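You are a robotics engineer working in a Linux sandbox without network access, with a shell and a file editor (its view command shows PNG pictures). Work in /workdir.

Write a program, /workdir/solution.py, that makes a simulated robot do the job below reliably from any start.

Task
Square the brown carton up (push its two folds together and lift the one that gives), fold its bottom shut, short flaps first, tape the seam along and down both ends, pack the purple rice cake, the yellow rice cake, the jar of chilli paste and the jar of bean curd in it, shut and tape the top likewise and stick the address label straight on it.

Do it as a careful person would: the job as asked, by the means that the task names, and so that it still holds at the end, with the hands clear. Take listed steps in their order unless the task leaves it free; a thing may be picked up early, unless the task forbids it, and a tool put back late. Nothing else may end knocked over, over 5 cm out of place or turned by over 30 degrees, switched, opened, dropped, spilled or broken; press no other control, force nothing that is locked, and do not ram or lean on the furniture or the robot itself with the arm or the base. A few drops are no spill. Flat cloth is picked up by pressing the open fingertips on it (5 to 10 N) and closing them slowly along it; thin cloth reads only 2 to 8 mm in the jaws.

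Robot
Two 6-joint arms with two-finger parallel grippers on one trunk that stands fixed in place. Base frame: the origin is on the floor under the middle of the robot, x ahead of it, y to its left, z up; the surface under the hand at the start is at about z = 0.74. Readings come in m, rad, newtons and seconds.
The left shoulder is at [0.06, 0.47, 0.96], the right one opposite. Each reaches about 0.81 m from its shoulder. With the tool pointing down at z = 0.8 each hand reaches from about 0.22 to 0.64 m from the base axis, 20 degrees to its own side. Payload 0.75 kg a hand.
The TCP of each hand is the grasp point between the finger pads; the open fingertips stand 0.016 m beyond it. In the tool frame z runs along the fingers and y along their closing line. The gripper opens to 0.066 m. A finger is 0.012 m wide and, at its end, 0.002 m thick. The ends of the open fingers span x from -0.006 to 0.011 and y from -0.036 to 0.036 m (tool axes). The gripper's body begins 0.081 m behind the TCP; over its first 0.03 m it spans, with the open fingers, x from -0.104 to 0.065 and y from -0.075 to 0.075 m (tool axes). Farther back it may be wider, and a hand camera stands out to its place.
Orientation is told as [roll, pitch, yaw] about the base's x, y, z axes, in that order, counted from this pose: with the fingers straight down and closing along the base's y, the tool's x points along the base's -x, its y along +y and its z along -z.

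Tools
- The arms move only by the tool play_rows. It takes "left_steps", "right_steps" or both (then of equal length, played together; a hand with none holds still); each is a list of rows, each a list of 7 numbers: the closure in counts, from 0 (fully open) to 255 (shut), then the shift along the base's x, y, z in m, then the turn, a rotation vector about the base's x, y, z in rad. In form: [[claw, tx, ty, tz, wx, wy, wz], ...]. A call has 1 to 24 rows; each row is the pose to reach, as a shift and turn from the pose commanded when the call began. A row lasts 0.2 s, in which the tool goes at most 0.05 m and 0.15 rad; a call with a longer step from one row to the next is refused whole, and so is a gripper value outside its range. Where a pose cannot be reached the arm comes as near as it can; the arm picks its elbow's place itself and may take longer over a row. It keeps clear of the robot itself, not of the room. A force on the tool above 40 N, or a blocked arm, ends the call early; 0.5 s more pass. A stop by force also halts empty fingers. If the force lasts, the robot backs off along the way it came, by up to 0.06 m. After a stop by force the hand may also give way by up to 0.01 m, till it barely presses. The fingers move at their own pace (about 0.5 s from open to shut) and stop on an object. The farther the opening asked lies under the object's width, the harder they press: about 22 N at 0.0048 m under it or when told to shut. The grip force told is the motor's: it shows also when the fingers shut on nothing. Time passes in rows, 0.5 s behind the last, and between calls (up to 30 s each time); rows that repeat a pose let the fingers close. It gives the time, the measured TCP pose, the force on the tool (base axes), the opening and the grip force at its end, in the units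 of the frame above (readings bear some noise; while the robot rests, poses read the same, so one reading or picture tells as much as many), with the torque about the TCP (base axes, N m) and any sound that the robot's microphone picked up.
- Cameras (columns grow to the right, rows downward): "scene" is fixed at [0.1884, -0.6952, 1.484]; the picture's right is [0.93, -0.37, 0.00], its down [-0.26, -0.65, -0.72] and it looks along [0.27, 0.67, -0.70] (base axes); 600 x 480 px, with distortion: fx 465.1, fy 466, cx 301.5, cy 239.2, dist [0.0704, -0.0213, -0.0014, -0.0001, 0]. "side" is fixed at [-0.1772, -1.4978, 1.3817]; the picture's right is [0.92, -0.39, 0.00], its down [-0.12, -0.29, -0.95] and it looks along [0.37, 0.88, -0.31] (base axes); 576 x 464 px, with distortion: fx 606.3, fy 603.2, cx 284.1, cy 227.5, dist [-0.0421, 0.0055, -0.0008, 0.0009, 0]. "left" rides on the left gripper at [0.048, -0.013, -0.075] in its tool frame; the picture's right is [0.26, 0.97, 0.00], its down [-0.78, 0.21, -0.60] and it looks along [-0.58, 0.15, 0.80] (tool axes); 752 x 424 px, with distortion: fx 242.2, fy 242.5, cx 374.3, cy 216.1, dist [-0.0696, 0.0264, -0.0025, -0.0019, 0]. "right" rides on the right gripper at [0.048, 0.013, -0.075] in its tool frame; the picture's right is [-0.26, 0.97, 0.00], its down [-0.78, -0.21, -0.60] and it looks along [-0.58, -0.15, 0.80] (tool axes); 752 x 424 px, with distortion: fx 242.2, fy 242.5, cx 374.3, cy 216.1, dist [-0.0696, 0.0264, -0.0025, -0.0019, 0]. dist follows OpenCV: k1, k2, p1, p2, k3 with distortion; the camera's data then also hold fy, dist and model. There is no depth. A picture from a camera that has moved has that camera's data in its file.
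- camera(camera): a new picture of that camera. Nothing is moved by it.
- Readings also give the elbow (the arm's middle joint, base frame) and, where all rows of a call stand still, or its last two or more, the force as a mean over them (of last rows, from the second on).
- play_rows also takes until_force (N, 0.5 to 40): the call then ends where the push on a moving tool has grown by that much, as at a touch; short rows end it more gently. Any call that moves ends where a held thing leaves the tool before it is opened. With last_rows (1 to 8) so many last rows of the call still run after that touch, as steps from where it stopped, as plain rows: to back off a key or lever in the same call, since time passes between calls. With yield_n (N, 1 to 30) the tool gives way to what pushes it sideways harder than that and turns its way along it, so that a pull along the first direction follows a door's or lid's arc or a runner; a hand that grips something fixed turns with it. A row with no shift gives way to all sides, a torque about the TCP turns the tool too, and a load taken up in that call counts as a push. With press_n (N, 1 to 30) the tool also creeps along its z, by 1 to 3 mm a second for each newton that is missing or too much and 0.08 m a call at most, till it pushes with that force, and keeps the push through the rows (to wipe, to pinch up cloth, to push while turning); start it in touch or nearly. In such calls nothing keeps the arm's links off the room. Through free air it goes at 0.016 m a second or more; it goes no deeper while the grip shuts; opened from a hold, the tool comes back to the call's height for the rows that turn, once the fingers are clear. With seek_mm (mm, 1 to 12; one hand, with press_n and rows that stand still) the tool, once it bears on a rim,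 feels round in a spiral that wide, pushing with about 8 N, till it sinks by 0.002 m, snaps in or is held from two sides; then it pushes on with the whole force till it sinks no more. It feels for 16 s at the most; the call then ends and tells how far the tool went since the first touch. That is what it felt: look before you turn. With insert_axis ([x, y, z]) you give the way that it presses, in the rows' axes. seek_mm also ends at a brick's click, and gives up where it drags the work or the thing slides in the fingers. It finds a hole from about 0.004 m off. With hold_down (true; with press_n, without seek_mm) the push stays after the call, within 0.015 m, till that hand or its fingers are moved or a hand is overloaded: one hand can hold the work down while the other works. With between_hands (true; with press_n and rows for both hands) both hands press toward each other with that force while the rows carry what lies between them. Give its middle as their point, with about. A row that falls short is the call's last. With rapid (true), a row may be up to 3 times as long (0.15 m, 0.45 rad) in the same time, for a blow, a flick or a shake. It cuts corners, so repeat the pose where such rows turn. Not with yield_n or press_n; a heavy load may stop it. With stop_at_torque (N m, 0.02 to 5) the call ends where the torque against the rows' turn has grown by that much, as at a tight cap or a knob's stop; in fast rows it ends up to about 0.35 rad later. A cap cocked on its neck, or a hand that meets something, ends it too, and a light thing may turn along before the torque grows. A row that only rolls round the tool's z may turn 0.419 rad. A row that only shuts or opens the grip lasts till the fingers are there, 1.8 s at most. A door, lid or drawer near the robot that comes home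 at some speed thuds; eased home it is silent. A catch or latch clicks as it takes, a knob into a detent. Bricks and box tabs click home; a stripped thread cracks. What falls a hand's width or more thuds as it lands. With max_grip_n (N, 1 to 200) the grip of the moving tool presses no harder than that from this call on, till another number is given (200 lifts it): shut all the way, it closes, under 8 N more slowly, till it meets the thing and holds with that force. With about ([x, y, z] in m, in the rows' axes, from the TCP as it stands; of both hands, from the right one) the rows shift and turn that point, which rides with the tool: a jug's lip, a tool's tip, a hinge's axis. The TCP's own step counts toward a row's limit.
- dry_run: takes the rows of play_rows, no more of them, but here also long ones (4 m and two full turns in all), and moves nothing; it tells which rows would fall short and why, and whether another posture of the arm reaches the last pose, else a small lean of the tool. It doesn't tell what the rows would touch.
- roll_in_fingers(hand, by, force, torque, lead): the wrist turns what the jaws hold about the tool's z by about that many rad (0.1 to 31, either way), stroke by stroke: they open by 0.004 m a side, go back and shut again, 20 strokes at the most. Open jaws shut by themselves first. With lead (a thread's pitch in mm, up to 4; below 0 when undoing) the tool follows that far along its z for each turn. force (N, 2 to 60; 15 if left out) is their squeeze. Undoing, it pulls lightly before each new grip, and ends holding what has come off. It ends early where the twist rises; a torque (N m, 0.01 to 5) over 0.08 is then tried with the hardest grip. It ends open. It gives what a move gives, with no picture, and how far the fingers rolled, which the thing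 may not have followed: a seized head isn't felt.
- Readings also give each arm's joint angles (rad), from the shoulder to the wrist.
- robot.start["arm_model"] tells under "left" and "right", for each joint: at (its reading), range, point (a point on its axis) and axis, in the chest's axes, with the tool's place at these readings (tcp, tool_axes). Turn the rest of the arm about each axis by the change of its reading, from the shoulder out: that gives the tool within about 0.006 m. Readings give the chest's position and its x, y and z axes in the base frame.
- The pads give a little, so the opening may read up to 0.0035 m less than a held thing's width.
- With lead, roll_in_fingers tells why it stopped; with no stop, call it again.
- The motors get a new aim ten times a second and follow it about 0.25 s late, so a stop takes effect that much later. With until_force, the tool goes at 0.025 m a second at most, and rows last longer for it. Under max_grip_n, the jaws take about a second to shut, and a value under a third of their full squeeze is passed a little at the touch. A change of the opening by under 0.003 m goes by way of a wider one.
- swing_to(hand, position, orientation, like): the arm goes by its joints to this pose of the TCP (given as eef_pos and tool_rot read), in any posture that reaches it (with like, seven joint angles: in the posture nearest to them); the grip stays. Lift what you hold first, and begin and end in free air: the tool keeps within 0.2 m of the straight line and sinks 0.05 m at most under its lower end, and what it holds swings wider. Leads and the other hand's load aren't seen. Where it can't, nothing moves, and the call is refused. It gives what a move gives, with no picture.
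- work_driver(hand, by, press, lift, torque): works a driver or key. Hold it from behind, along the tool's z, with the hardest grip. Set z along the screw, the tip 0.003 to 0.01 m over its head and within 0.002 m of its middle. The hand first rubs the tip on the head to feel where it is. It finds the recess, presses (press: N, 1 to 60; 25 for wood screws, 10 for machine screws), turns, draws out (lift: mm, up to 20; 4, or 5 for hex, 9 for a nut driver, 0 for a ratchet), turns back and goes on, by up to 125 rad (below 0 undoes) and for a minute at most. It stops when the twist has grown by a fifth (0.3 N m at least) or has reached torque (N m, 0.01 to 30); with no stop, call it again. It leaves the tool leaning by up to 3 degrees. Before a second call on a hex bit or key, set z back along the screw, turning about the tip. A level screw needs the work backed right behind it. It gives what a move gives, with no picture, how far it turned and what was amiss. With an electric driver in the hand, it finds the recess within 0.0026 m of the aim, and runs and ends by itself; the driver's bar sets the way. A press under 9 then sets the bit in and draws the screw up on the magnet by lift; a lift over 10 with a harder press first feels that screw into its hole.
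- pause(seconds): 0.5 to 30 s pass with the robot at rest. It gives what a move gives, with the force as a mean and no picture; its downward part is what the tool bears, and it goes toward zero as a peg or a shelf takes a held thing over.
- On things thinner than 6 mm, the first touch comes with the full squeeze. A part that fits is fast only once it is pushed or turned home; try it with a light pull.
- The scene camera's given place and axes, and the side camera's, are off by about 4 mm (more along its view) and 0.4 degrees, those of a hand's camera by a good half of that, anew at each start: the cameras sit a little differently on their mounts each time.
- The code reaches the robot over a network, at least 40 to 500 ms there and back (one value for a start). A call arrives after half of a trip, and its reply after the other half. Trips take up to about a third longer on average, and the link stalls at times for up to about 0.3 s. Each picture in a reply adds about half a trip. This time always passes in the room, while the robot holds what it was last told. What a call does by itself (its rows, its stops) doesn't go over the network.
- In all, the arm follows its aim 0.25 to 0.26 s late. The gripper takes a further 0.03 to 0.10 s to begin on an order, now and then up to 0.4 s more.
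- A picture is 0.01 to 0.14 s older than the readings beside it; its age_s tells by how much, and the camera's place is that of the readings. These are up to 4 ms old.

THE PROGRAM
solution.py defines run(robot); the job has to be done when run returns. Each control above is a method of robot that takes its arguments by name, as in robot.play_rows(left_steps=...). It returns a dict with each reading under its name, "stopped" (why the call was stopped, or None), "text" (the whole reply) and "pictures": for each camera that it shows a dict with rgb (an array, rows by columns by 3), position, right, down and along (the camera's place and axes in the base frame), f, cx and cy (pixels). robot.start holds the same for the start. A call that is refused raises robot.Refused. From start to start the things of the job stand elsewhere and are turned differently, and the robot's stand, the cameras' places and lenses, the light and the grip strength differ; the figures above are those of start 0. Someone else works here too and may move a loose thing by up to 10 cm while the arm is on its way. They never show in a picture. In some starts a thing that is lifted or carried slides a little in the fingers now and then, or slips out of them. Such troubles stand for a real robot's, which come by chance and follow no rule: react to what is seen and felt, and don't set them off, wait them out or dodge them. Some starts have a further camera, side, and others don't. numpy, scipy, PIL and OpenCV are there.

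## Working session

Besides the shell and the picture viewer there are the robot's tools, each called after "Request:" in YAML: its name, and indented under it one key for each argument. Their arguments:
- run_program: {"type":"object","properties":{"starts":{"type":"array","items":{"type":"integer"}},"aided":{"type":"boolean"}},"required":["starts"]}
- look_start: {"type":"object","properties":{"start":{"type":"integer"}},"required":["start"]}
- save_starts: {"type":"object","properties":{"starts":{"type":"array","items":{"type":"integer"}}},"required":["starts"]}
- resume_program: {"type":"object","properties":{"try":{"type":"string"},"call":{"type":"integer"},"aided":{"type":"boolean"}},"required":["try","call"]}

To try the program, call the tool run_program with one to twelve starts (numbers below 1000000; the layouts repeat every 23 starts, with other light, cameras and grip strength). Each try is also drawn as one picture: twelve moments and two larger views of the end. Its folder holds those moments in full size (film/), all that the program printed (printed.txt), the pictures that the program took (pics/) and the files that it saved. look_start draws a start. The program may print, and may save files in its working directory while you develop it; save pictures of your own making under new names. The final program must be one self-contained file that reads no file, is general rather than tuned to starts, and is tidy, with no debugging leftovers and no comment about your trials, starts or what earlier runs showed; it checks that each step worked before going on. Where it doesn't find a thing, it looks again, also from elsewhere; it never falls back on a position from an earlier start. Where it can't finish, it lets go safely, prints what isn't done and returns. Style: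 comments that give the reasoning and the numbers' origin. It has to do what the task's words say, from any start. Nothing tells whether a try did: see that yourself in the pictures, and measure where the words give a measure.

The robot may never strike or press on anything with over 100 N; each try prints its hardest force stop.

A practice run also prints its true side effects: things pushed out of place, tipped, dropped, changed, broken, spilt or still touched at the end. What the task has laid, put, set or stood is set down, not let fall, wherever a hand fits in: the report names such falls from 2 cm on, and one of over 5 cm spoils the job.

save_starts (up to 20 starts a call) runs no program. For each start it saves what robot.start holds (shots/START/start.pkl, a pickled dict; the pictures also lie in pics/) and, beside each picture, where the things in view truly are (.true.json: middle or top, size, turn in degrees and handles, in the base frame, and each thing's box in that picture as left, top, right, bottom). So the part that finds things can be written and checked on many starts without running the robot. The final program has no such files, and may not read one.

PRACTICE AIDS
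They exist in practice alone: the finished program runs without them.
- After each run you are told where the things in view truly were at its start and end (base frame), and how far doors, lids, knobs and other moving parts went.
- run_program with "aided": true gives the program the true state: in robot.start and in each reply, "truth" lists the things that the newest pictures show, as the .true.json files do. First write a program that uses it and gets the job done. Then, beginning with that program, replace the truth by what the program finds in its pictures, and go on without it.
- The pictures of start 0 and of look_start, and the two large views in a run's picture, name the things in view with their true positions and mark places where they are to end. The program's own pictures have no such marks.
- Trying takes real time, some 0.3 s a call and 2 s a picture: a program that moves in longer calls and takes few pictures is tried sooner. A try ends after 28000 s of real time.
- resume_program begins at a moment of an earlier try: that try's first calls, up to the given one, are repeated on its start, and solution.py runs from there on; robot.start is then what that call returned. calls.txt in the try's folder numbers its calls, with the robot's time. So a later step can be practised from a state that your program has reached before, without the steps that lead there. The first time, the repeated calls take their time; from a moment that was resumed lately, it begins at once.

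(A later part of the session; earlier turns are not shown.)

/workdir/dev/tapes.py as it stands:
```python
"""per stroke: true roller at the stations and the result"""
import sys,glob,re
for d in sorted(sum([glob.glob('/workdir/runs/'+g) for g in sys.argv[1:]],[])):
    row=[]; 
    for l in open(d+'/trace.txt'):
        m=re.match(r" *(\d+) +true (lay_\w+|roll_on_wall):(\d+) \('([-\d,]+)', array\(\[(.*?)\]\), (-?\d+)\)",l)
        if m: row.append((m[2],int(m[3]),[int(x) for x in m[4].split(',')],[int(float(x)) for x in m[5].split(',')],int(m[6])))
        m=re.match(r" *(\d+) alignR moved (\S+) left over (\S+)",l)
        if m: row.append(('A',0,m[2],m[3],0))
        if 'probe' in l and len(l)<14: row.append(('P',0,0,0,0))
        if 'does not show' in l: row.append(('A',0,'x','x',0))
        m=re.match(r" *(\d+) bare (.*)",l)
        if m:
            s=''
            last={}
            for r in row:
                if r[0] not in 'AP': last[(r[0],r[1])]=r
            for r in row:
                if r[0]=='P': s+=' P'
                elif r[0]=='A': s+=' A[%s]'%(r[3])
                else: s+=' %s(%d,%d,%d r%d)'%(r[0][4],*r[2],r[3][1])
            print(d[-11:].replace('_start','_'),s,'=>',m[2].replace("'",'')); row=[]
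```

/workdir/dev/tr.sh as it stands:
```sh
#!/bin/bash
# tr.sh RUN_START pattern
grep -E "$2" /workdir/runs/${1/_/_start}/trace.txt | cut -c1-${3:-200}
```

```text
truly, at the start (base frame, m): brown carton middle [0.378, -0.017, 0.742], turned -89.0 degrees; purple rice cake middle [0.331, 0.167, 0.758], turned -99.0 degrees; brown carton inside top [0.328, -0.018, 0.828], turned -89.0 degrees; yellow rice cake middle [0.396, 0.318, 0.758], turned 19.0 degrees; jar of chilli paste middle [0.281, 0.265, 0.769], turned 91.0 degrees; jar of bean curd middle [0.555, 0.161, 0.769], turned -144.0 degrees; address label middle [0.571, 0.286, 0.815], turned -77.0 degrees; brown carton left wall middle [0.377, 0.018, 0.749], turned to 2.0 degrees (shut 90.0, open 0.0); brown carton left bottom flap middle [0.282, 0.016, 0.749], turned to 0.0 degrees (shut 90.0, open 0.0); brown carton front bottom flap middle [0.279, -0.019, 0.742], turned to 0.0 degrees (shut 90.0, open 0.0); brown carton left top flap middle [0.472, 0.02, 0.749], turned to 0.0 degrees (shut 90.0, open 0.0); brown carton front top flap middle [0.477, -0.015, 0.742], turned to 0.0 degrees (shut 90.0, open 0.0); brown carton back wall middle [0.382, -0.187, 0.752], turned to 178.0 degrees (shut 90.0, open 0.0); brown carton back bottom flap middle [0.283, -0.189, 0.752], turned to 0.0 degrees (shut 90.0, open 0.0); brown carton back top flap middle [0.481, -0.185, 0.752], turned to 0.0 degrees (shut 90.0, open 0.0); brown carton right wall middle [0.383, -0.222, 0.745], turned to 2.0 degrees (shut 90.0, open 0.0)
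truly, at the end (base frame, m): brown carton middle [0.358, -0.101, 0.797], turned 149.0 degrees; purple rice cake middle [0.36, -0.054, 0.764], turned -118.0 degrees; brown carton inside top [0.404, -0.027, 0.748], turned 149.0 degrees; yellow rice cake middle [0.399, 0.017, 0.764], turned 59.0 degrees; jar of chilli paste middle [0.444, -0.106, 0.776], turned 139.0 degrees; jar of bean curd middle [0.495, -0.038, 0.776], turned 142.0 degrees; address label middle [0.44, 0.004, 0.855], turned -121.0 degrees; red tape gun middle [0.448, -0.391, 0.769], turned 5.0 degrees; brown carton front top flap middle [0.381, -0.064, 0.853], turned to 90.2 degrees (shut 90.0, open 0.0); brown carton left top flap middle [0.47, -0.068, 0.849], turned to 90.0 degrees (shut 90.0, open 0.0); label feeder middle [0.597, 0.292, 0.777], turned -77.0 degrees
truly, parts that move: brown carton left wall turns from 90 (shut) to 0 (open) degrees: 2 at the start, 2 to 135 on the way, 89.3 at the end; brown carton left bottom flap turns from 90 (shut) to 0 (open) degrees: 0 at the start, 0 to 153.1 on the way, 89.7 at the end; brown carton front bottom flap turns from 90 (shut) to 0 (open) degrees: 0 at the start, -62.9 to 90.3 on the way, 90 at the end; brown carton left top flap turns from 90 (shut) to 0 (open) degrees: 0 at the start, 0 to 104.4 on the way, 90 at the end; brown carton front top flap turns from 90 (shut) to 0 (open) degrees: 0 at the start, -53.5 to 90.3 on the way, 90.2 at the end; brown carton back wall turns from 90 (shut) to 0 (open) degrees: 178 at the start, 45 to 178 on the way, 90.7 at the end; brown carton back bottom flap turns from 90 (shut) to 0 (open) degrees: 0 at the start, -27.3 to 90.3 on the way, 90 at the end; brown carton back top flap turns from 90 (shut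) to 0 (open) degrees: 0 at the start, -53 to 90.3 on the way, 90.3 at the end
survey@7 clear@33 square@101 stand@122 bottom@205 tape1@323 over@336 pack@406 top@433 tape2@555 1066 label ('10,0,-2', array([-3.,  3., -5., -7.])) true ('30,42,58', 88, 36)
1069 label ('10,3,1', array([-1., -0., -5., -9.])) true ('33,45,60', -88, 36)
1072 label ('14,-2,1', array([ 1.,  1., -6., -8.])) true ('35,42,60', -88, 36)
1108 label ('15,9', array([1.])) true ('16,47,0', -90, 0)
label@602

start 43: the program ran to its end; ended at 367 s after 195 calls; force stops 0; side effects: none; picture: runs/085_start43/film.png
truly, at the start (base frame, m): brown carton middle [0.473, 0.013, 0.742], turned -106.0 degrees; purple rice cake middle [0.328, 0.372, 0.758], turned -123.0 degrees; brown carton inside top [0.425, 0.026, 0.828], turned -106.0 degrees; yellow rice cake middle [0.391, 0.237, 0.758], turned 12.0 degrees; jar of chilli paste middle [0.282, 0.232, 0.769], turned 81.0 degrees; jar of bean curd middle [0.538, 0.193, 0.769], turned -71.0 degrees; address label middle [0.484, 0.337, 0.815], turned -96.0 degrees; brown carton front bottom flap middle [0.378, 0.04, 0.742], turned to 0.0 degrees (shut 90.0, open 0.0); brown carton back bottom flap middle [0.332, -0.124, 0.752], turned to 0.0 degrees (shut 90.0, open 0.0); brown carton left bottom flap middle [0.391, 0.072, 0.749], turned to 0.0 degrees (shut 90.0, open 0.0); brown carton back wall middle [0.427, -0.151, 0.752], turned to 178.0 degrees (shut 90.0, open 0.0); brown carton right bottom flap middle [0.326, -0.159, 0.745], turned to -0.0 degrees (shut 90.0, open 0.0); brown carton left wall middle [0.483, 0.047, 0.749], turned to 2.0 degrees (shut 90.0, open 0.0); brown carton right wall middle [0.418, -0.185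, 0.745], turned to 2.0 degrees (shut 90.0, open 0.0); brown carton front top flap middle [0.568, -0.014, 0.742], turned to 0.0 degrees (shut 90.0, open 0.0); brown carton left top flap middle [0.574, 0.021, 0.749], turned to 0.0 degrees (shut 90.0, open 0.0)
truly, at the end (base frame, m): brown carton middle [0.364, -0.077, 0.881], turned -33.0 degrees; purple rice cake middle [0.328, 0.372, 0.758], turned -123.0 degrees; brown carton inside top [0.411, -0.004, 0.931], turned -33.0 degrees; yellow rice cake middle [0.391, 0.237, 0.758], turned 12.0 degrees; jar of chilli paste middle [0.282, 0.232, 0.769], turned 81.0 degrees; jar of bean curd middle [0.538, 0.193, 0.769], turned -71.0 degrees; address label middle [0.484, 0.337, 0.815], turned -96.0 degrees; brown carton front bottom flap middle [0.365, -0.075, 0.98], turned to 2.0 degrees (shut 90.0, open 0.0); brown carton back bottom flap middle [0.447, 0.04, 0.968], turned to 43.6 degrees (shut 90.0, open 0.0); brown carton left bottom flap middle [0.347, 0.036, 0.929], turned to 95.8 degrees (shut 90.0, open 0.0); brown carton left wall middle [0.311, 0.061, 0.881], turned to 87.8 degrees (shut 90.0, open 0.0); brown carton right bottom flap middle [0.481, -0.047, 0.93], turned to 94.5 degrees (shut 90.0, open 0.0); brown carton back wall middle [0.464, 0.065, 0.881], turned to 92.2 degrees (shut 90.0, open 0.0); brown carton right wall middle [0.516, -0.072, 0.881], turned to 87.8 degrees (shut 90.0, open 0.0); brown carton left top flap middle [0.312, 0.061, 0.787], turned to 0.3 degrees (shut 90.0, open 0.0); brown carton front top flap middle [0.363, -0.078, 0.783], turned to -1.3 degrees (shut 90.0, open 0.0)
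truly, parts that move: brown carton front bottom flap turns from 90 (shut) to 0 (open) degrees: 0 at the start, -30.3 to 12 on the way, 2 at the end; brown carton back bottom flap turns from 90 (shut) to 0 (open) degrees: 0 at the start, -71.6 to 76.2 on the way, 43.6 at the end; brown carton left bottom flap turns from 90 (shut) to 0 (open) degrees: 0 at the start, -4.8 to 159 on the way, 95.8 at the end; brown carton back wall turns from 90 (shut) to 0 (open) degrees: 178 at the start, 45 to 178 on the way, 92.2 at the end; brown carton right bottom flap turns from 90 (shut) to 0 (open) degrees: -0 at the start, -7.1 to 157.1 on the way, 94.5 at the end; brown carton left wall turns from 90 (shut) to 0 (open) degrees: 2 at the start, 2 to 135 on the way, 87.8 at the end; brown carton right wall turns from 90 (shut) to 0 (open) degrees: 2 at the start, 2 to 135 on the way, 87.8 at the end; brown carton front top flap turns from 90 (shut) to 0 (open) degrees: 0 at the start, -1.3 to 12.5 on the way, -1.3 at the end
   5 find label feeder NOT FOUND [ 0.484  0.337 -6.   ]
survey@10 clear@10 square@78 stand@93 bottom@166  313 (fit_carton:294) the carton does not look as it should
 313 carton fit FAILED [  0.406  -0.027 -35.295   3.091  90.     90.     51.999  51.97 ] {'name': 'brown carton', 'centre': [0.364, -0.077, 0.881], 'size': [0.24, 0.111, 0.004], 'yaw': -33.0, 'tilt': 90, 'foot_top_z': [0.826, 0.937]} bbf=44 bw=92 fbf=2 ftf=-1 lbf=96 ltf=0 lw=88 rbf=94 rw=88
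 313 FAILED in tape1  tape:271 eyes:341 eyes:294
 338 (fit_carton:294) the carton does not look as it should
 338 carton fit FAILED (np.float64(0.4062812205456212), np.float64(-0.026602606216063696), np.float64(-35.29497001014228), np.float64(3.0911690907077585), np.float64(90.0), np.float64(90.0), 52, 52) {'name': 'brown carton', 'centre': [0.364, -0.077, 0.881], 'size': [0.24, 0.111, 0.004], 'yaw': -33.0, 'tilt': 90, 'foot_top_z': [0.826, 0.937]} bbf=44 bw=92 fbf=2 ftf=-1 lbf=96 ltf=0 lw=88 rbf=94 rw=88
 338 FAILED in tape1  tape:271 eyes:338 eyes:294
 356 (fit_carton:294) the carton does not look as it should
 356 carton fit FAILED (np.float64(0.4062812205456212), np.float64(-0.026602606216063696), np.float64(-35.29497001014228), np.float64(3.0911690907077585), np.float64(90.0), np.float64(90.0), 52, 52) {'name': 'brown carton', 'centre': [0.364, -0.077, 0.881], 'size': [0.24, 0.111, 0.004], 'yaw': -33.0, 'tilt': 90, 'foot_top_z': [0.826, 0.937]} bbf=44 bw=92 fbf=2 ftf=-1 lbf=96 ltf=0 lw=88 rbf=94 rw=88
 356 FAILED in tape1  tape:271 eyes:338 eyes:294

start 44: the program ran to its end; ended at 1185 s after 602 calls; force stops 0; side effects: none; picture: runs/085_start44/film.png
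truly, at the start (base frame, m): brown carton middle [0.455, -0.086, 0.742], turned -87.0 degrees; purple rice cake middle [0.377, 0.2, 0.758], turned -81.0 degrees; brown carton inside top [0.405, -0.089, 0.828], turned -87.0 degrees; yellow rice cake middle [0.333, 0.332, 0.758], turned -78.0 degrees; jar of chilli paste middle [0.309, 0.112, 0.769], turned 42.0 degrees; jar of bean curd middle [0.544, 0.113, 0.769], turned 173.0 degrees; address label middle [0.548, 0.27, 0.815], turned -116.0 degrees; brown carton left bottom flap middle [0.358, -0.056, 0.749], turned to 0.0 degrees (shut 90.0, open 0.0); brown carton front bottom flap middle [0.356, -0.092, 0.742], turned to 0.0 degrees (shut 90.0, open 0.0); brown carton left wall middle [0.453, -0.051, 0.749], turned to 2.0 degrees (shut 90.0, open 0.0); brown carton left top flap middle [0.547, -0.046, 0.749], turned to 0.0 degrees (shut 90.0, open 0.0); label feeder middle [0.571, 0.259, 0.777], turned -116.0 degrees; brown carton back bottom flap middle [0.365, -0.261, 0.752], turned to 0.0 degrees (shut 90.0, open 0.0); brown carton front top flap middle [0.553, -0.081, 0.742], turned to 0.0 degrees (shut 90.0, open 0.0); brown carton back wall middle [0.464, -0.256, 0.752], turned to 178.0 degrees (shut 90.0, open 0.0); brown carton right bottom flap middle [0.371, -0.296, 0.745], turned to -0.0 degrees (shut 90.0, open 0.0)
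truly, at the end (base frame, m): brown carton middle [0.364, -0.109, 0.797], turned 149.0 degrees; purple rice cake middle [0.369, -0.06, 0.764], turned 63.0 degrees; brown carton inside top [0.409, -0.035, 0.748], turned 149.0 degrees; yellow rice cake middle [0.404, 0.011, 0.764], turned -121.0 degrees; jar of chilli paste middle [0.452, -0.117, 0.776], turned 64.0 degrees; jar of bean curd middle [0.496, -0.04, 0.776], turned 152.0 degrees; address label middle [0.431, -0.002, 0.855], turned -121.0 degrees; red tape gun middle [0.493, -0.476, 0.769], turned 32.0 degrees; brown carton front top flap middle [0.386, -0.073, 0.853], turned to 90.2 degrees (shut 90.0, open 0.0); brown carton left top flap middle [0.475, -0.076, 0.849], turned to 90.0 degrees (shut 90.0, open 0.0); label feeder middle [0.571, 0.259, 0.777], turned -116.0 degrees
truly, parts that move: brown carton left bottom flap turns from 90 (shut) to 0 (open) degrees: 0 at the start, -2.2 to 154 on the way, 89.7 at the end; brown carton front bottom flap turns from 90 (shut) to 0 (open) degrees: 0 at the start, -63.3 to 90.4 on the way, 90 at the end; brown carton left wall turns from 90 (shut) to 0 (open) degrees: 2 at the start, 2 to 135 on the way, 89.3 at the end; brown carton left top flap turns from 90 (shut) to 0 (open) degrees: 0 at the start, 0 to 105.3 on the way, 90 at the end; brown carton back bottom flap turns from 90 (shut) to 0 (open) degrees: 0 at the start, -29.8 to 90.4 on the way, 90 at the end; brown carton front top flap turns from 90 (shut) to 0 (open) degrees: 0 at the start, -55.2 to 90.3 on the way, 90.2 at the end; brown carton back wall turns from 90 (shut) to 0 (open) degrees: 178 at the start, 45 to 178 on the way, 90.7 at the end; brown carton right bottom flap turns from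 90 (shut) to 0 (open) degrees: -0 at the start, -0 to 154.5 on the way, 89.7 at the end
survey@7 clear@28 square@95 stand@109 bottom@189 tape1@319 over@332 pack@402 top@430 tape2@555 1133 label ('0,2,4', array([ 2.,  3., -8., -5.])) true ('21,45,63', -86, 36)
1138 label ('2,-4,7', array([ 2.,  0., -4., -7.])) true ('24,39,64', -88, 36)
1141 label ('0,-1,6', array([-0., -0., -6., -7.])) true ('22,40,64', -89, 36)
1178 label ('0,4', array([1.])) true ('2,41,0', 90, 0)
label@602

start 46: the program ran to its end; ended at 1197 s after 618 calls; force stops 0; side effects: none; picture: runs/085_start46/film.png
truly, at the start (base frame, m): brown carton middle [0.426, -0.101, 0.742], turned -90.0 degrees; purple rice cake middle [0.363, 0.127, 0.758], turned -103.0 degrees; brown carton inside top [0.376, -0.101, 0.828], turned -90.0 degrees; yellow rice cake middle [0.367, 0.222, 0.758], turned -82.0 degrees; jar of chilli paste middle [0.335, 0.339, 0.769], turned -65.0 degrees; jar of bean curd middle [0.529, 0.121, 0.769], turned 94.0 degrees; address label middle [0.617, 0.247, 0.815], turned -68.0 degrees; brown carton left bottom flap middle [0.331, -0.066, 0.749], turned to 0.0 degrees (shut 90.0, open 0.0); brown carton front bottom flap middle [0.327, -0.101, 0.742], turned to 0.0 degrees (shut 90.0, open 0.0); brown carton left wall middle [0.426, -0.066, 0.749], turned to 2.0 degrees (shut 90.0, open 0.0); brown carton left top flap middle [0.521, -0.065, 0.749], turned to 0.0 degrees (shut 90.0, open 0.0); brown carton front top flap middle [0.525, -0.101, 0.742], turned to 0.0 degrees (shut 90.0, open 0.0); brown carton back bottom flap middle [0.327, -0.271, 0.752], turned to 0.0 degrees (shut 90.0, open 0.0); brown carton back wall middle [0.426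, -0.271, 0.752], turned to 178.0 degrees (shut 90.0, open 0.0); brown carton right bottom flap middle [0.331, -0.306, 0.745], turned to -0.0 degrees (shut 90.0, open 0.0); brown carton right wall middle [0.426, -0.306, 0.745], turned to 2.0 degrees (shut 90.0, open 0.0)
truly, at the end (base frame, m): brown carton middle [0.358, -0.095, 0.797], turned 150.0 degrees; purple rice cake middle [0.355, -0.046, 0.764], turned -109.0 degrees; brown carton inside top [0.401, -0.02, 0.748], turned 150.0 degrees; yellow rice cake middle [0.398, 0.022, 0.764], turned 62.0 degrees; jar of chilli paste middle [0.442, -0.095, 0.776], turned -79.0 degrees; jar of bean curd middle [0.488, -0.02, 0.776], turned 108.0 degrees; address label middle [0.433, 0.022, 0.855], turned -119.0 degrees; red tape gun middle [0.465, -0.471, 0.769], turned 9.0 degrees; brown carton front top flap middle [0.379, -0.057, 0.853], turned to 90.2 degrees (shut 90.0, open 0.0); brown carton right top flap middle [0.332, 0.021, 0.849], turned to 90.0 degrees (shut 90.0, open 0.0); brown carton left top flap middle [0.468, -0.058, 0.849], turned to 90.0 degrees (shut 90.0, open 0.0)
truly, parts that move: brown carton left bottom flap turns from 90 (shut) to 0 (open) degrees: 0 at the start, -0.4 to 154.1 on the way, 89.7 at the end; brown carton front bottom flap turns from 90 (shut) to 0 (open) degrees: 0 at the start, -61.6 to 90.4 on the way, 90 at the end; brown carton left wall turns from 90 (shut) to 0 (open) degrees: 2 at the start, 2 to 135 on the way, 89.2 at the end; brown carton left top flap turns from 90 (shut) to 0 (open) degrees: 0 at the start, 0 to 107.7 on the way, 90 at the end; brown carton front top flap turns from 90 (shut) to 0 (open) degrees: 0 at the start, -53.5 to 90.3 on the way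, 90.2 at the end; brown carton back bottom flap turns from 90 (shut) to 0 (open) degrees: 0 at the start, -29.6 to 90.4 on the way, 90 at the end; brown carton back wall turns from 90 (shut) to 0 (open) degrees: 178 at the start, 45 to 178 on the way, 90.8 at the end; brown carton right bottom flap turns from 90 (shut) to 0 (open) degrees: -0 at the start, -1.1 to 153.8 on the way, 89.7 at the end
survey@7 clear@27   71 find flat carton [  0.45  -0.12 -95.05] err 3,12,-0 470/0.99
square@95 stand@109 bottom@194 tape1@320 over@347 pack@421 top@449 tape2@573 1150 label ('8,-1,1', array([-5.,  3., -6., -8.])) true ('28,37,62', 88, 35)
1154 label ('10,-1,3', array([ 2.,  1., -6., -7.])) true ('28,46,60', -88, 35)
1190 label ('9,17', array([1.])) true ('6,54,0', -89, 0)
label@618

start 47: the program ran to its end; ended at 1610 s after 941 calls; force stops 0; side effects: none; picture: runs/085_start47/film.png
truly, at the start (base frame, m): brown carton middle [0.49, -0.014, 0.742], turned -104.0 degrees; purple rice cake middle [0.335, 0.185, 0.758], turned -87.0 degrees; brown carton inside top [0.442, -0.001, 0.828], turned -104.0 degrees; yellow rice cake middle [0.326, 0.344, 0.758], turned 178.0 degrees; jar of chilli paste middle [0.465, 0.172, 0.769], turned -90.0 degrees; jar of bean curd middle [0.539, 0.163, 0.769], turned -117.0 degrees; address label middle [0.515, 0.285, 0.815], turned -90.0 degrees; label feeder middle [0.541, 0.285, 0.777], turned -90.0 degrees; brown carton back bottom flap middle [0.352, -0.154, 0.752], turned to 0.0 degrees (shut 90.0, open 0.0); brown carton right bottom flap middle [0.347, -0.189, 0.745], turned to -0.0 degrees (shut 90.0, open 0.0); brown carton front bottom flap middle [0.394, 0.011, 0.742], turned to 0.0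 degrees (shut 90.0, open 0.0); brown carton back wall middle [0.447, -0.178, 0.752], turned to 178.0 degrees (shut 90.0, open 0.0); brown carton left bottom flap middle [0.406, 0.044, 0.749], turned to 0.0 degrees (shut 90.0, open 0.0); brown carton right wall middle [0.439, -0.212, 0.745], turned to 2.0 degrees (shut 90.0, open 0.0); brown carton left wall middle [0.498, 0.02, 0.749], turned to 2.0 degrees (shut 90.0, open 0.0); brown carton back top flap middle [0.543, -0.203, 0.752], turned to 0.0 degrees (shut 90.0, open 0.0)
truly, at the end (base frame, m): brown carton middle [0.371, -0.096, 0.797], turned 149.0 degrees; purple rice cake middle [0.36, -0.035, 0.765], turned -128.0 degrees; brown carton inside top [0.416, -0.022, 0.748], turned 149.0 degrees; yellow rice cake middle [0.402, 0.034, 0.765], turned -124.0 degrees; jar of chilli paste middle [0.461, -0.095, 0.776], turned -152.0 degrees; jar of bean curd middle [0.501, -0.021, 0.776], turned -97.0 degrees; address label middle [0.439, 0.003, 0.855], turned -121.0 degrees; red tape gun middle [0.435, -0.425, 0.769], turned 11.0 degrees; label feeder middle [0.541, 0.285, 0.777], turned -90.0 degrees; brown carton front top flap middle [0.393, -0.059, 0.853], turned to 90.2 degrees (shut 90.0, open 0.0); brown carton left top flap middle [0.482, -0.063, 0.849], turned to 90.0 degrees (shut 90.0, open 0.0); brown carton right top flap middle [0.348, 0.02, 0.849], turned to 90.0 degrees (shut 90.0, open 0.0)
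truly, parts that move: brown carton back bottom flap turns from 90 (shut) to 0 (open) degrees: 0 at the start, -27.8 to 90.5 on the way, 90 at the end; brown carton right bottom flap turns from 90 (shut) to 0 (open) degrees: -0 at the start, -3.8 to 152 on the way, 89.7 at the end; brown carton front bottom flap turns from 90 (shut) to 0 (open) degrees: 0 at the start, -64.6 to 90.6 on the way, 90 at the end; brown carton back wall turns from 90 (shut) to 0 (open) degrees: 178 at the start, 45 to 178 on the way, 90.7 at the end; brown carton left bottom flap turns from 90 (shut) to 0 (open) degrees: 0 at the start, -1.6 to 159.1 on the way, 89.7 at the end; brown carton right wall turns from 90 (shut) to 0 (open) degrees: 2 at the start, 2 to 135 on the way, 89.3 at the end; brown carton left wall turns from 90 (shut) to 0 (open) degrees: 2 at the start, 2 to 135 on the way, 89.3 at the end; brown carton back top flap turns from 90 (shut) to 0 (open) degrees: 0 at the start, -56.1 to 90.3 on the way, 90.2 at the end
survey@7 clear@28 square@97 stand@120 bottom@214  420 find tape gun [ 0.44 -0.42 16.29] err 12,10,6 114/0.81
 422 find tape gun [ 0.44 -0.42 16.15] err 11,10,6 104/0.79
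 426 find tape gun [ 0.43 -0.41 16.92] err 8,14,7 135/0.98
tape1@336 over@361 pack@430 top@458  886 find tape gun [ 0.45 -0.42 17.  ] err 15,8,5 129/0.91
 888 find tape gun [ 0.45 -0.42 17.21] err 10,11,5 104/0.80
 892 find tape gun [ 0.44 -0.41 18.13] err 8,14,6 137/0.99
1076 bare ['-122,-12']
1076 (tape_shut:276) the tape leaves a part of the seam bare
1076 FAILED in tape2  tape:276
1098 find tape gun [ 0.45 -0.42 17.22] err 16,9,6 125/0.87
1101 find tape gun [ 0.44 -0.42 16.84] err 9,10,6 103/0.78
1106 find tape gun [ 0.44 -0.41 17.81] err 7,15,7 138/0.99
1308 bare ['-122,-12']
1308 (tape_shut:276) the tape leaves a part of the seam bare
1308 FAILED in tape2  tape:276
1330 find tape gun [ 0.45 -0.42 17.32] err 16,9,5 125/0.88
1332 find tape gun [ 0.44 -0.42 17.25] err 11,10,5 98/0.78
1336 find tape gun [ 0.44 -0.41 18.49] err 8,15,6 136/0.98
tape2@894 1569 label ('7,15,8', array([ -6.,   5.,  -8., -10.])) true ('29,49,71', 86, 34)
1572 label ('5,0,12', array([  0.,  -1.,  -7., -11.])) true ('28,36,73', -89, 34)
1605 label ('6,-3', array([0.])) true ('7,35,0', -90, 0)
label@941

start 48: the program ran to its end; ended at 1093 s after 670 calls; force stops 0; side effects: pc label feed is still touched; picture: runs/085_start48/film.png
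truly, at the start (base frame, m): brown carton middle [0.395, -0.072, 0.742], turned -88.0 degrees; purple rice cake middle [0.24, 0.118, 0.758], turned -81.0 degrees; brown carton inside top [0.346, -0.074, 0.828], turned -88.0 degrees; yellow rice cake middle [0.298, 0.314, 0.758], turned -73.0 degrees; jar of chilli paste middle [0.257, 0.216, 0.769], turned 61.0 degrees; jar of bean curd middle [0.562, 0.224, 0.769], turned -27.0 degrees; address label middle [0.411, 0.146, 0.815], turned -73.0 degrees; red tape gun middle [0.474, -0.486, 0.769], turned -4.0 degrees; label feeder middle [0.436, 0.154, 0.777], turned -73.0 degrees; brown carton right wall middle [0.401, -0.277, 0.745], turned to 2.0 degrees (shut 90.0, open 0.0); brown carton right bottom flap middle [0.307, -0.28, 0.745], turned to -0.0 degrees (shut 90.0, open 0.0); brown carton back wall middle [0.4, -0.242, 0.752], turned to 178.0 degrees (shut 90.0, open 0.0); brown carton right top flap middle [0.496, -0.274, 0.745], turned to -0.0 degrees (shut 90.0, open 0.0); brown carton back bottom flap middle [0.302, -0.245, 0.752], turned to 0.0 degrees (shut 90.0, open 0.0); brown carton back top flap middle [0.499, -0.239, 0.752], turned to 0.0 degrees (shut 90.0, open 0.0); brown carton left wall middle [0.394, -0.037, 0.749], turned to 2.0 degrees (shut 90.0, open 0.0)
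truly, at the end (base frame, m): brown carton middle [0.324, -0.117, 0.797], turned 142.0 degrees; purple rice cake middle [0.325, -0.067, 0.764], turned -127.0 degrees; brown carton inside top [0.377, -0.048, 0.748], turned 142.0 degrees; yellow rice cake middle [0.375, -0.003, 0.764], turned -125.0 degrees; jar of chilli paste middle [0.422, -0.137, 0.776], turned 129.0 degrees; jar of bean curd middle [0.465, -0.069, 0.776], turned -25.0 degrees; address label middle [0.433, 0.153, 0.815], turned -101.0 degrees; label feeder middle [0.431, 0.159, 0.777], turned -77.0 degrees; brown carton back wall middle [0.429, 0.021, 0.797], turned to 90.6 degrees (shut 90.0, open 0.0); brown carton right wall middle [0.28, 0.027, 0.797], turned to 89.4 degrees (shut 90.0, open 0.0); brown carton right top flap middle [0.315, 0.001, 0.849], turned to 90.0 degrees (shut 90.0, open 0.0); brown carton back top flap middle [0.403, -0.013, 0.853], turned to 90.3 degrees (shut 90.0, open 0.0); brown carton right bottom flap middle [0.315, 0.001, 0.745], turned to 89.7 degrees (shut 90.0, open 0.0); brown carton back bottom flap middle [0.403, -0.013, 0.742], turned to 90.0 degrees (shut 90.0, open 0.0); brown carton front top flap middle [0.351, -0.083, 0.853], turned to 90.2 degrees (shut 90.0, open 0.0); brown carton front bottom flap middle [0.351, -0.083, 0.742], turned to 90.0 degrees (shut 90.0, open 0.0)
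truly, parts that move: brown carton right wall turns from 90 (shut) to 0 (open) degrees: 2 at the start, 2 to 135 on the way, 89.4 at the end; brown carton right bottom flap turns from 90 (shut) to 0 (open) degrees: -0 at the start, -3.9 to 156.8 on the way, 89.7 at the end; brown carton back wall turns from 90 (shut) to 0 (open) degrees: 178 at the start, 45 to 178 on the way, 90.6 at the end; brown carton right top flap turns from 90 (shut) to 0 (open) degrees: -0 at the start, -0.2 to 139.2 on the way, 90 at the end; brown carton back bottom flap turns from 90 (shut) to 0 (open) degrees: 0 at the start, -42 to 90.4 on the way, 90 at the end; brown carton back top flap turns from 90 (shut) to 0 (open) degrees: 0 at the start, -49.1 to 90.3 on the way, 90.3 at the end; brown carton left wall turns from 90 (shut) to 0 (open) degrees: 2 at the start, 2 to 97.1 on the way, 89.4 at the end; brown carton front bottom flap turns from 90 (shut) to 0 (open) degrees: 0 at the start, -54.8 to 90.4 on the way, 90 at the end
survey@7 clear@32 square@103 stand@116 bottom@201 tape1@334 over@349  604 ! put_in:17 stopped in row 3 (left hand): the held thing left the tool; the commanded pose is now the measured one
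 604 (put_in:17) the left hand lost what it held
 604 FAILED in pack  pack:44 pack:17
pack@442 top@473 tape2@614 1006 find label feeder NOT FOUND [  0.431   0.154 -12.   ]
1008 find label feeder [  0.43   0.17 -10.77] err -5,15,1 266/0.86
1025 (take_label:44) the left hand is held up on its way
1025 FAILED in label  label:58 label:44
1041 find label feeder NOT FOUND [  0.432   0.154 -11.   ]
1043 find label feeder [  0.43   0.17 -10.14] err -7,16,1 261/0.81
1045 find label feeder NOT FOUND [  0.432   0.154 -11.   ]
1047 find label feeder [  0.42   0.17 -10.31] err -8,16,1 257/0.82
1064 (take_label:44) the left hand is held up on its way
1064 FAILED in label  label:58 label:44
1093 (take_label:44) the left hand is held up on its way
1093 FAILED in label  label:58 label:44

start 53: the program ran to its end; ended at 1169 s after 538 calls; force stops 1, the hardest at 48 N; side effects: pc tofu was dropped, not set down; jar of bean curd was let fall 12 cm into its place; picture: runs/085_start53/film.png
truly, at the start (base frame, m): brown carton middle [0.352, -0.092, 0.742], turned -92.0 degrees; purple rice cake middle [0.267, 0.124, 0.758], turned -99.0 degrees; brown carton inside top [0.303, -0.09, 0.828], turned -92.0 degrees; yellow rice cake middle [0.291, 0.342, 0.758], turned 54.0 degrees; jar of chilli paste middle [0.501, 0.131, 0.769], turned 159.0 degrees; jar of bean curd middle [0.57, 0.014, 0.769], turned -18.0 degrees; address label middle [0.454, 0.284, 0.815], turned -119.0 degrees; brown carton left bottom flap middle [0.258, -0.054, 0.749], turned to 0.0 degrees (shut 90.0, open 0.0); label feeder middle [0.476, 0.271, 0.777], turned -119.0 degrees; brown carton front bottom flap middle [0.253, -0.089, 0.742], turned to 0.0 degrees (shut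 90.0, open 0.0); brown carton left wall middle [0.353, -0.057, 0.749], turned to 2.0 degrees (shut 90.0, open 0.0); brown carton back bottom flap middle [0.249, -0.259, 0.752], turned to 0.0 degrees (shut 90.0, open 0.0); brown carton left top flap middle [0.448, -0.059, 0.749], turned to 0.0 degrees (shut 90.0, open 0.0); brown carton back wall middle [0.348, -0.262, 0.752], turned to 178.0 degrees (shut 90.0, open 0.0); brown carton front top flap middle [0.451, -0.094, 0.742], turned to 0.0 degrees (shut 90.0, open 0.0); brown carton right bottom flap middle [0.252, -0.294, 0.745], turned to -0.0 degrees (shut 90.0, open 0.0)
truly, at the end (base frame, m): brown carton middle [0.359, -0.071, 0.797], turned 143.0 degrees; purple rice cake middle [0.357, -0.014, 0.765], turned -130.0 degrees; brown carton inside top [0.411, -0.002, 0.748], turned 143.0 degrees; yellow rice cake middle [0.412, 0.046, 0.764], turned -125.0 degrees; jar of chilli paste middle [0.446, -0.068, 0.776], turned 86.0 degrees; jar of bean curd middle [0.555, 0.202, 0.766], turned -24.0 degrees; address label middle [0.454, 0.284, 0.815], turned -119.0 degrees; brown carton back top flap middle [0.463, 0.078, 0.895], turned to -11.9 degrees (shut 90.0, open 0.0); label feeder middle [0.476, 0.271, 0.777], turned -119.0 degrees; brown carton back wall middle [0.458, 0.071, 0.797], turned to 92.1 degrees (shut 90.0, open 0.0); brown carton left top flap middle [0.506, -0.073, 0.892], turned to 0.0 degrees (shut 90.0, open 0.0); brown carton right top flap middle [0.311, 0.073, 0.892], turned to 0.0 degrees (shut 90.0, open 0.0); brown carton back bottom flap middle [0.432, 0.037, 0.742], turned to 90.0 degrees (shut 90.0, open 0.0); brown carton left wall middle [0.506, -0.073, 0.797], turned to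 87.9 degrees (shut 90.0, open 0.0); brown carton right wall middle [0.311, 0.073, 0.797], turned to 87.9 degrees (shut 90.0, open 0.0); brown carton left bottom flap middle [0.471, -0.048, 0.746], turned to 89.8 degrees (shut 90.0, open 0.0)
truly, parts that move: brown carton left bottom flap turns from 90 (shut) to 0 (open) degrees: 0 at the start, 0 to 157.4 on the way, 89.8 at the end; brown carton front bottom flap turns from 90 (shut) to 0 (open) degrees: 0 at the start, -61.9 to 90.4 on the way, 90.1 at the end; brown carton left wall turns from 90 (shut) to 0 (open) degrees: 2 at the start, 2 to 99.2 on the way, 87.9 at the end; brown carton back bottom flap turns from 90 (shut) to 0 (open) degrees: 0 at the start, -25.6 to 90.4 on the way, 90 at the end; brown carton left top flap turns from 90 (shut) to 0 (open) degrees: 0 at the start, 0 to 0 on the way, 0 at the end; brown carton back wall turns from 90 (shut) to 0 (open) degrees: 178 at the start, 45 to 178 on the way, 92.1 at the end; brown carton front top flap turns from 90 (shut) to 0 (open) degrees: 0 at the start, -61.2 to 3.7 on the way, -33.3 at the end; brown carton right bottom flap turns from 90 (shut) to 0 (open) degrees: -0 at the start, -1.1 to 148.8 on the way, 89.8 at the end
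survey@7 clear@52 square@119 stand@138 bottom@237  534 find tape gun [ 0.48 -0.49 30.06] err 15,12,2 127/0.86
 538 find tape gun [ 0.47 -0.49 30.8 ] err 9,13,3 128/0.96
tape1@366 over@380  880 find yellow rice cake NOT FOUND [ 0.364  0.31  57.   ]
 885 find yellow rice cake [ 0.33  0.3  60.6 ] err -31,-12,4 187/1.00
 898 ! pick:114 stopped in row 1 (left hand): the force on the tool passed its limit at 48 N (the readings are from after the stop); the commanded pose is now the measured one
 898 (pick:114) a hand met something on its way
 898 FAILED in pack  pack:43 goods:114
 967 find yellow rice cake [ 0.34  0.3  59.86] err -25,-14,3 203/1.00
 973 find yellow rice cake [ 0.35  0.31 60.14] err -13,4,3 136/0.97
1049 ! put_in:17 stopped in row 7 (left hand): the held thing left the tool; the commanded pose is now the measured one
1049 (put_in:17) the left hand lost what it held
1049 FAILED in pack  pack:44 pack:17
1167 ! put_in:17 stopped in row 12 (left hand): the held thing left the tool; the commanded pose is now the measured one
1167 (put_in:17) the left hand lost what it held
1167 FAILED in pack  pack:44 pack:17
```

```bash
cd /workdir && python3 dev/tapes.py '085_start36' '085_start47' | cut -c1-420; dev/tr.sh 085_37 'carton \[|done|FAILED|bend_short|spread_long|drag_by' 210 | sed -n 1,60p
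```

```text
085_36  _(136,1,-58 r-3) _(139,-10,-23 r-2) _(138,-17,-47 r0) _(140,-20,-50 r2) _(138,-21,-49 r3) _(138,-19,-49 r3) _(139,-18,-50 r3) _(138,-25,-37 r8) t(88,-27,14 r6) t(89,-31,15 r8) A[1,-1,-14] t(86,12,13 r-2) t(87,9,13 r0) A[4,-1,-17] t(69,-2,13 r1) t(-65,1,13 r1) n(-69,2,13 r0) n(-68,2,14 r0) n(-67,3,13 r0) _(-137,-8,-60 r-6) _(-137,-11,-64 r-7) _(-137,-12,-63 r-7) _(-137,-13,-34 r-7) _(-137,-33,-67 r-6) _(-140,-
085_47  _(138,0,-52 r0) _(137,-1,-3 r0) _(138,4,-30 r0) _(136,4,-3 r0) t(77,1,13 r0) t(78,-1,13 r1) A[-2,0,-9] t(53,3,13 r0) t(-88,6,13 r0) n(-69,0,14 r-2) n(-73,-3,12 r-1) _(-136,9,-42 r-1) _(-135,11,-7 r-2) _(-135,-5,-42 r-1) _(-133,-4,3 r-2) n(-135,-1,-71 r-2) n(-148,3,-49 r0) => []
085_47  _(137,-1,-56 r0) _(135,-6,-15 r-1) _(135,-2,-35 r-3) _(134,-4,-19 r-3) t(71,-2,12 r1) t(71,-9,12 r2) A[-3,0,-9] t(80,4,12 r0) t(78,2,12 r0) A[-10,1,-7] t(49,3,12 r0) t(-92,9,12 r0) n(-76,-6,12 r0) n(-78,-6,11 r0) _(-140,-8,-42 r0) _(-139,-11,-45 r0) _(-139,-11,-45 r0) _(-140,-19,-15 r1) _(-140,-30,-50 r1) _(-141,-39,-16 r2) n(-141,-29,-69 r1) n(-163,-48,-44 r16) => [-122,-12]
085_47  _(134,1,-49 r-1) _(135,-1,-10 r-2) _(134,2,-33 r-3) _(134,1,-39 r-3) _(133,-3,-25 r-3) t(71,-6,13 r2) t(72,-7,12 r2) A[-4,2,-9] t(81,7,13 r-1) t(81,-1,13 r1) A[-12,4,-8] t(71,10,12 r-1) t(68,4,12 r0) A[-12,4,-7] t(42,5,12 r0) t(-93,9,12 r0) n(-76,-6,13 r0) n(-78,-8,12 r1) _(-140,-5,-45 r1) _(-139,-9,-48 r1) _(-139,-11,-48 r1) _(-140,-16,-18 r1) _(-139,-31,-55 r1) _(-139,-31,-54 r1) _(-140,-35,-19 r1) n(-141,-
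085_47  _(134,-2,-56 r-1) _(134,-7,-17 r-2) _(134,-1,-37 r-3) _(135,-1,-21 r-4) t(71,-1,12 r1) t(71,-7,12 r2) A[-4,2,-10] t(77,8,13 r-1) t(78,1,12 r0) A[-12,6,-8] t(72,9,12 r-1) t(71,5,12 r0) A[-14,7,-8] t(41,6,12 r0) t(-100,9,12 r0) n(-81,-3,12 r0) n(-81,-4,12 r0) _(-139,-1,-39 r1) _(-138,-2,-41 r1) _(-139,-2,-43 r1) _(-140,-6,-12 r0) _(-139,-21,-49 r0) _(-140,-22,-49 r0) _(-140,-25,-14 r0) n(-141,-18,-70 r0) n(-158
   5 find flat carton [  0.36  -0.18 -98.63] err 4,3,-3 739/0.80
   5 done survey
  52 done clear
  68 find flat carton [  0.44  -0.13 -88.33]  428/0.98
  71 find flat carton [  0.44  -0.13 -88.27] err 4,5,-1 457/0.91
 107 carton [ 0.439 -0.17 ] [-90.  26.] 480/1.00 true u0 v-5 yaw2 tilt0 bbf=0 btf=-0 bw=152 fbf=1 lbf=0 ltf=-0 lw=28 rbf=0 rw=28
 152 carton [ 0.432 -0.188] [-88.  93.] 342/0.96 true u-2 v-2 yaw2 tilt0 bbf=0 btf=0 bw=88 lbf=0 ltf=-0 lw=92 rbf=0 rtf=0 rw=92
 152 done square
 179 carton [ 0.405 -0.073] [-88.   3.   3.  -6.   1.  -2.] 570/0.95 true u2 v-8 yaw1 tilt90 bbf=-1 bw=92 fbf=1 ftf=-0 lbf=1 ltf=-0 lw=88 rbf=-1 rw=88
 179 done stand
 182 carton [ 0.405 -0.074] [-88.   3.   3.  -6.   1.  -2.] 550/0.92 true u1 v-7 yaw1 tilt90 bbf=-1 bw=92 fbf=1 lbf=1 ltf=-0 lw=88 rbf=-1 rtf=0 rw=88
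 186 #119 drag_by_flap:70 r p322.2,-107.2,1059.8 e0,0,-1 F-3,-4,-2 w40
 186 #120 drag_by_flap:71 r p322.6,-107.5,997.3 e1,-1,-4 F2,2,0 w40
 187 #121 drag_by_flap:71 r p321.0,-106.8,999.3 e0,0,-2 F1,0,-1 w40
 189 #122 drag_by_flap:72 r p320.8,-106.6,1000.3 e-1,0,-1 F0,0,-1 w2
 193 #123 drag_by_flap:73 r p378.4,-111.0,1001.8 e-2,1,1 F-2,-3,-1 w2
 194 #124 drag_by_flap:74 r p380.5,-112.4,1001.5 e0,0,1 F-2,-4,-2 w40
 195 #125 drag_by_flap:75 r p378.7,-113.4,1061.2 e-3,-2,0 F-4,-4,-2 w40
 199 carton [ 0.419 -0.026] [-30.   9.  -0.  -5.  -2.  -1.] 586/0.89 true u-19 v-4 yaw1 tilt90 bbf=-1 bw=99 fbf=-1 ftf=0 lbf=1 ltf=-0 lw=81 rbf=-1 rw=81
 205 #130 drag_by_flap:70 r p400.0,-117.9,1060.2 e0,0,-1 F-4,-4,-3 w40
 206 #131 drag_by_flap:71 r p401.6,-117.1,998.2 e1,-1,-3 F3,3,1 w40
 207 #132 drag_by_flap:71 r p400.0,-116.1,1000.0 e-1,0,-1 F-1,-2,-2 w40
 208 #133 drag_by_flap:72 r p398.9,-116.1,1001.2 e-2,0,0 F-2,-1,0 w2
 211 #134 drag_by_flap:73 r p378.4,-115.8,1000.4 e2,-2,-1 F4,4,2 w2
 212 #135 drag_by_flap:74 r p376.3,-114.1,1000.5 e0,0,0 F3,3,1 w40
 213 #136 drag_by_flap:75 r p374.9,-115.0,1057.0 e-1,1,-4 F-1,-3,-2 w40
 217 carton [ 0.405 -0.019] [-33.  10.   1.  -4.  -2.  -1.] 524/0.93 true u-16 v-5 yaw2 tilt90 bbf=-1 bw=100 fbf=-1 ftf=0 lbf=1 ltf=-0 lw=80 rbf=-1 rw=80
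 224 #141 spread_long_flaps:100 l p407.6,59.3,1055.0 e-1,0,-1 F-2,1,0 w60 | r p333.9,-55.4,1054.6 e1,-1,-1 F-3,-4,-2 w0
 224 #142 spread_long_flaps:101 l p408.3,60.8,1039.8 e0,1,-1 F0,-1,1 w60 | r p334.7,-54.3,1038.0 e1,0,-3 F3,5,1 w0
 225 #143 spread_long_flaps:101 r p332.8,-54.8,1039.1 e-1,0,-2 F0,-1,-2 w0
 231 #144 spread_long_flaps:102 l p430.4,100.2,974.8 e-17,-18,7 F-1,-7,4 w60 | r p298.0,-110.6,970.7 e2,2,3 F5,6,3 w0
 232 #145 spread_long_flaps:103 l p431.7,98.1,1042.0 e-2,1,0 F-4,4,-2 w60 | r p308.7,-92.2,1042.3 e-1,-1,0 F-1,-3,-2 w0
 238 carton [0.426 0.005] [-40.   2.  -0.  -3. -34. -12.] 575/0.96 true u-8 v-3 yaw2 tilt90 bbf=-10 bw=92 fbf=-32 ftf=-1 lbf=1 ltf=-0 lw=88 rbf=-1 rw=88
 244 #150 drag_by_flap:70 r p350.4,-133.3,1039.0 e0,-1,-1 F2,2,1 w39
 245 #151 drag_by_flap:71 r p372.9,-107.8,987.5 e1,-1,-3 F-2,-2,-1 w39
 246 #152 drag_by_flap:71 r p372.7,-105.7,990.1 e1,1,0 F-1,-2,-1 w39
 247 #153 drag_by_flap:72 r p372.8,-105.3,990.5 e1,1,0 F0,0,0 w2
 251 #154 drag_by_flap:73 r p270.0,-106.1,994.1 e1,3,4 F0,-2,1 w2
 253 #155 drag_by_flap:74 r p270.0,-106.2,993.0 e1,3,3 F0,-1,0 w40
 254 #156 drag_by_flap:75 r p235.2,-109.7,1042.1 e-1,-1,2 F0,1,-2 w40
 256 carton [ 0.399 -0.072] [-90.   3.   1.  -4. -30. -12.] 564/0.93 true u0 v-9 yaw1 tilt90 bbf=-10 bw=92 fbf=-29 ftf=2 lbf=1 ltf=-0 lw=88 rbf=-1 rw=88
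 263 #161 bend_short_flaps:116 l p400.4,99.1,1039.8 e1,-1,-3 F2,-1,1 w10 | r p398.8,-243.8,1040.2 e1,0,-3 F0,0,1 w10
 264 #162 bend_short_flaps:117 l p399.3,76.7,984.0 e0,1,-2 F-1,0,1 w10 | r p398.0,-219.2,985.0 e0,0,-1 F1,0,1 w10
 266 #163 bend_short_flaps:119 l p406.3,28.9,984.6 e7,8,-1 F-2,8,0 w10 | r p401.7,-170.1,981.7 e3,-6,-4 F-3,-6,0 w10
 267 #164 bend_short_flaps:119 l p424.8,19.4,949.2 e26,26,-6 F-2,15,1 w10 | r p412.7,-152.6,960.1 e14,-16,5 F-3,-12,12 w10
 269 #166 bend_short_flaps:124 l p418.0,13.3,957.0 e19,15,-8 F4,4,0 w10 | r p406.3,-149.1,967.4 e8,-8,3 F2,-4,3 w10
 270 #167 bend_short_flaps:125 l p402.3,-0.3,1039.2 e3,2,-5 F0,1,-2 w10 | r p401.1,-142.3,1042.2 e3,-1,-2 F1,0,-1 w10
 276 carton [ 0.387 -0.119] [-82.  10.  -1.  30. -31. -11.] 472/0.81 true u-11 v-11 yaw2 tilt90 bbf=-11 bw=101 fbf=-29 ftf=0 lbf=2 ltf=-0 lw=79 rbf=32 rw=79
 290 #172 drag_by_flap:70 r p245.4,-169.9,1043.1 e1,-1,-1 F1,3,1 w40
 292 #173 drag_by_flap:71 r p276.1,-166.1,990.1 e1,-1,-2 F0,1,1 w40
 292 #174 drag_by_flap:71 r p274.8,-166.1,989.1 e0,-1,-3 F1,1,-1 w40
 293 #175 drag_by_flap:71 r p276.5,-164.8,995.8 e2,0,4 F1,0,-2 w40
 294 #176 drag_by_flap:71 r p274.6,-162.8,992.2 e0,2,0 F0,0,2 w40
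 295 #177 drag_by_flap:72 r p274.9,-162.5,991.4 e0,3,-1 F1,1,4 w2
 299 #178 drag_by_flap:73 r p360.3,-138.7,989.5 e-3,2,-3 F-2,-3,-2 w2
 301 #179 drag_by_flap:74 r p360.8,-137.5,990.9 e-2,3,-1 F-2,-1,-1 w41
 302 #180 drag_by_flap:75 r p344.7,-165.3,1044.4 e-2,1,1 F0,0,-2 w41
 306 carton [ 0.41  -0.032] [-33.  12.   0.  32. -33.  -9.] 597/0.91 true u-19 v-6 yaw1 tilt90 bbf=-11 bw=102 fbf=-32 ftf=0 lbf=1 ltf=-0 lw=78 rbf=32 rw=78
 313 #185 spread_long_flaps:100 l p418.5,55.7,1054.2 e-2,1,-2 F0,-1,1 w59 | r p333.5,-76.8,1054.8 e0,-1,-2 F-2,-3,-2 w0
 314 #186 spread_long_flaps:101 l p419.5,56.3,1043.2 e-1,1,2 F-4,4,-3 w59 | r p333.9,-76.5,1039.1 e0,0,-2 F3,4,2 w0
```

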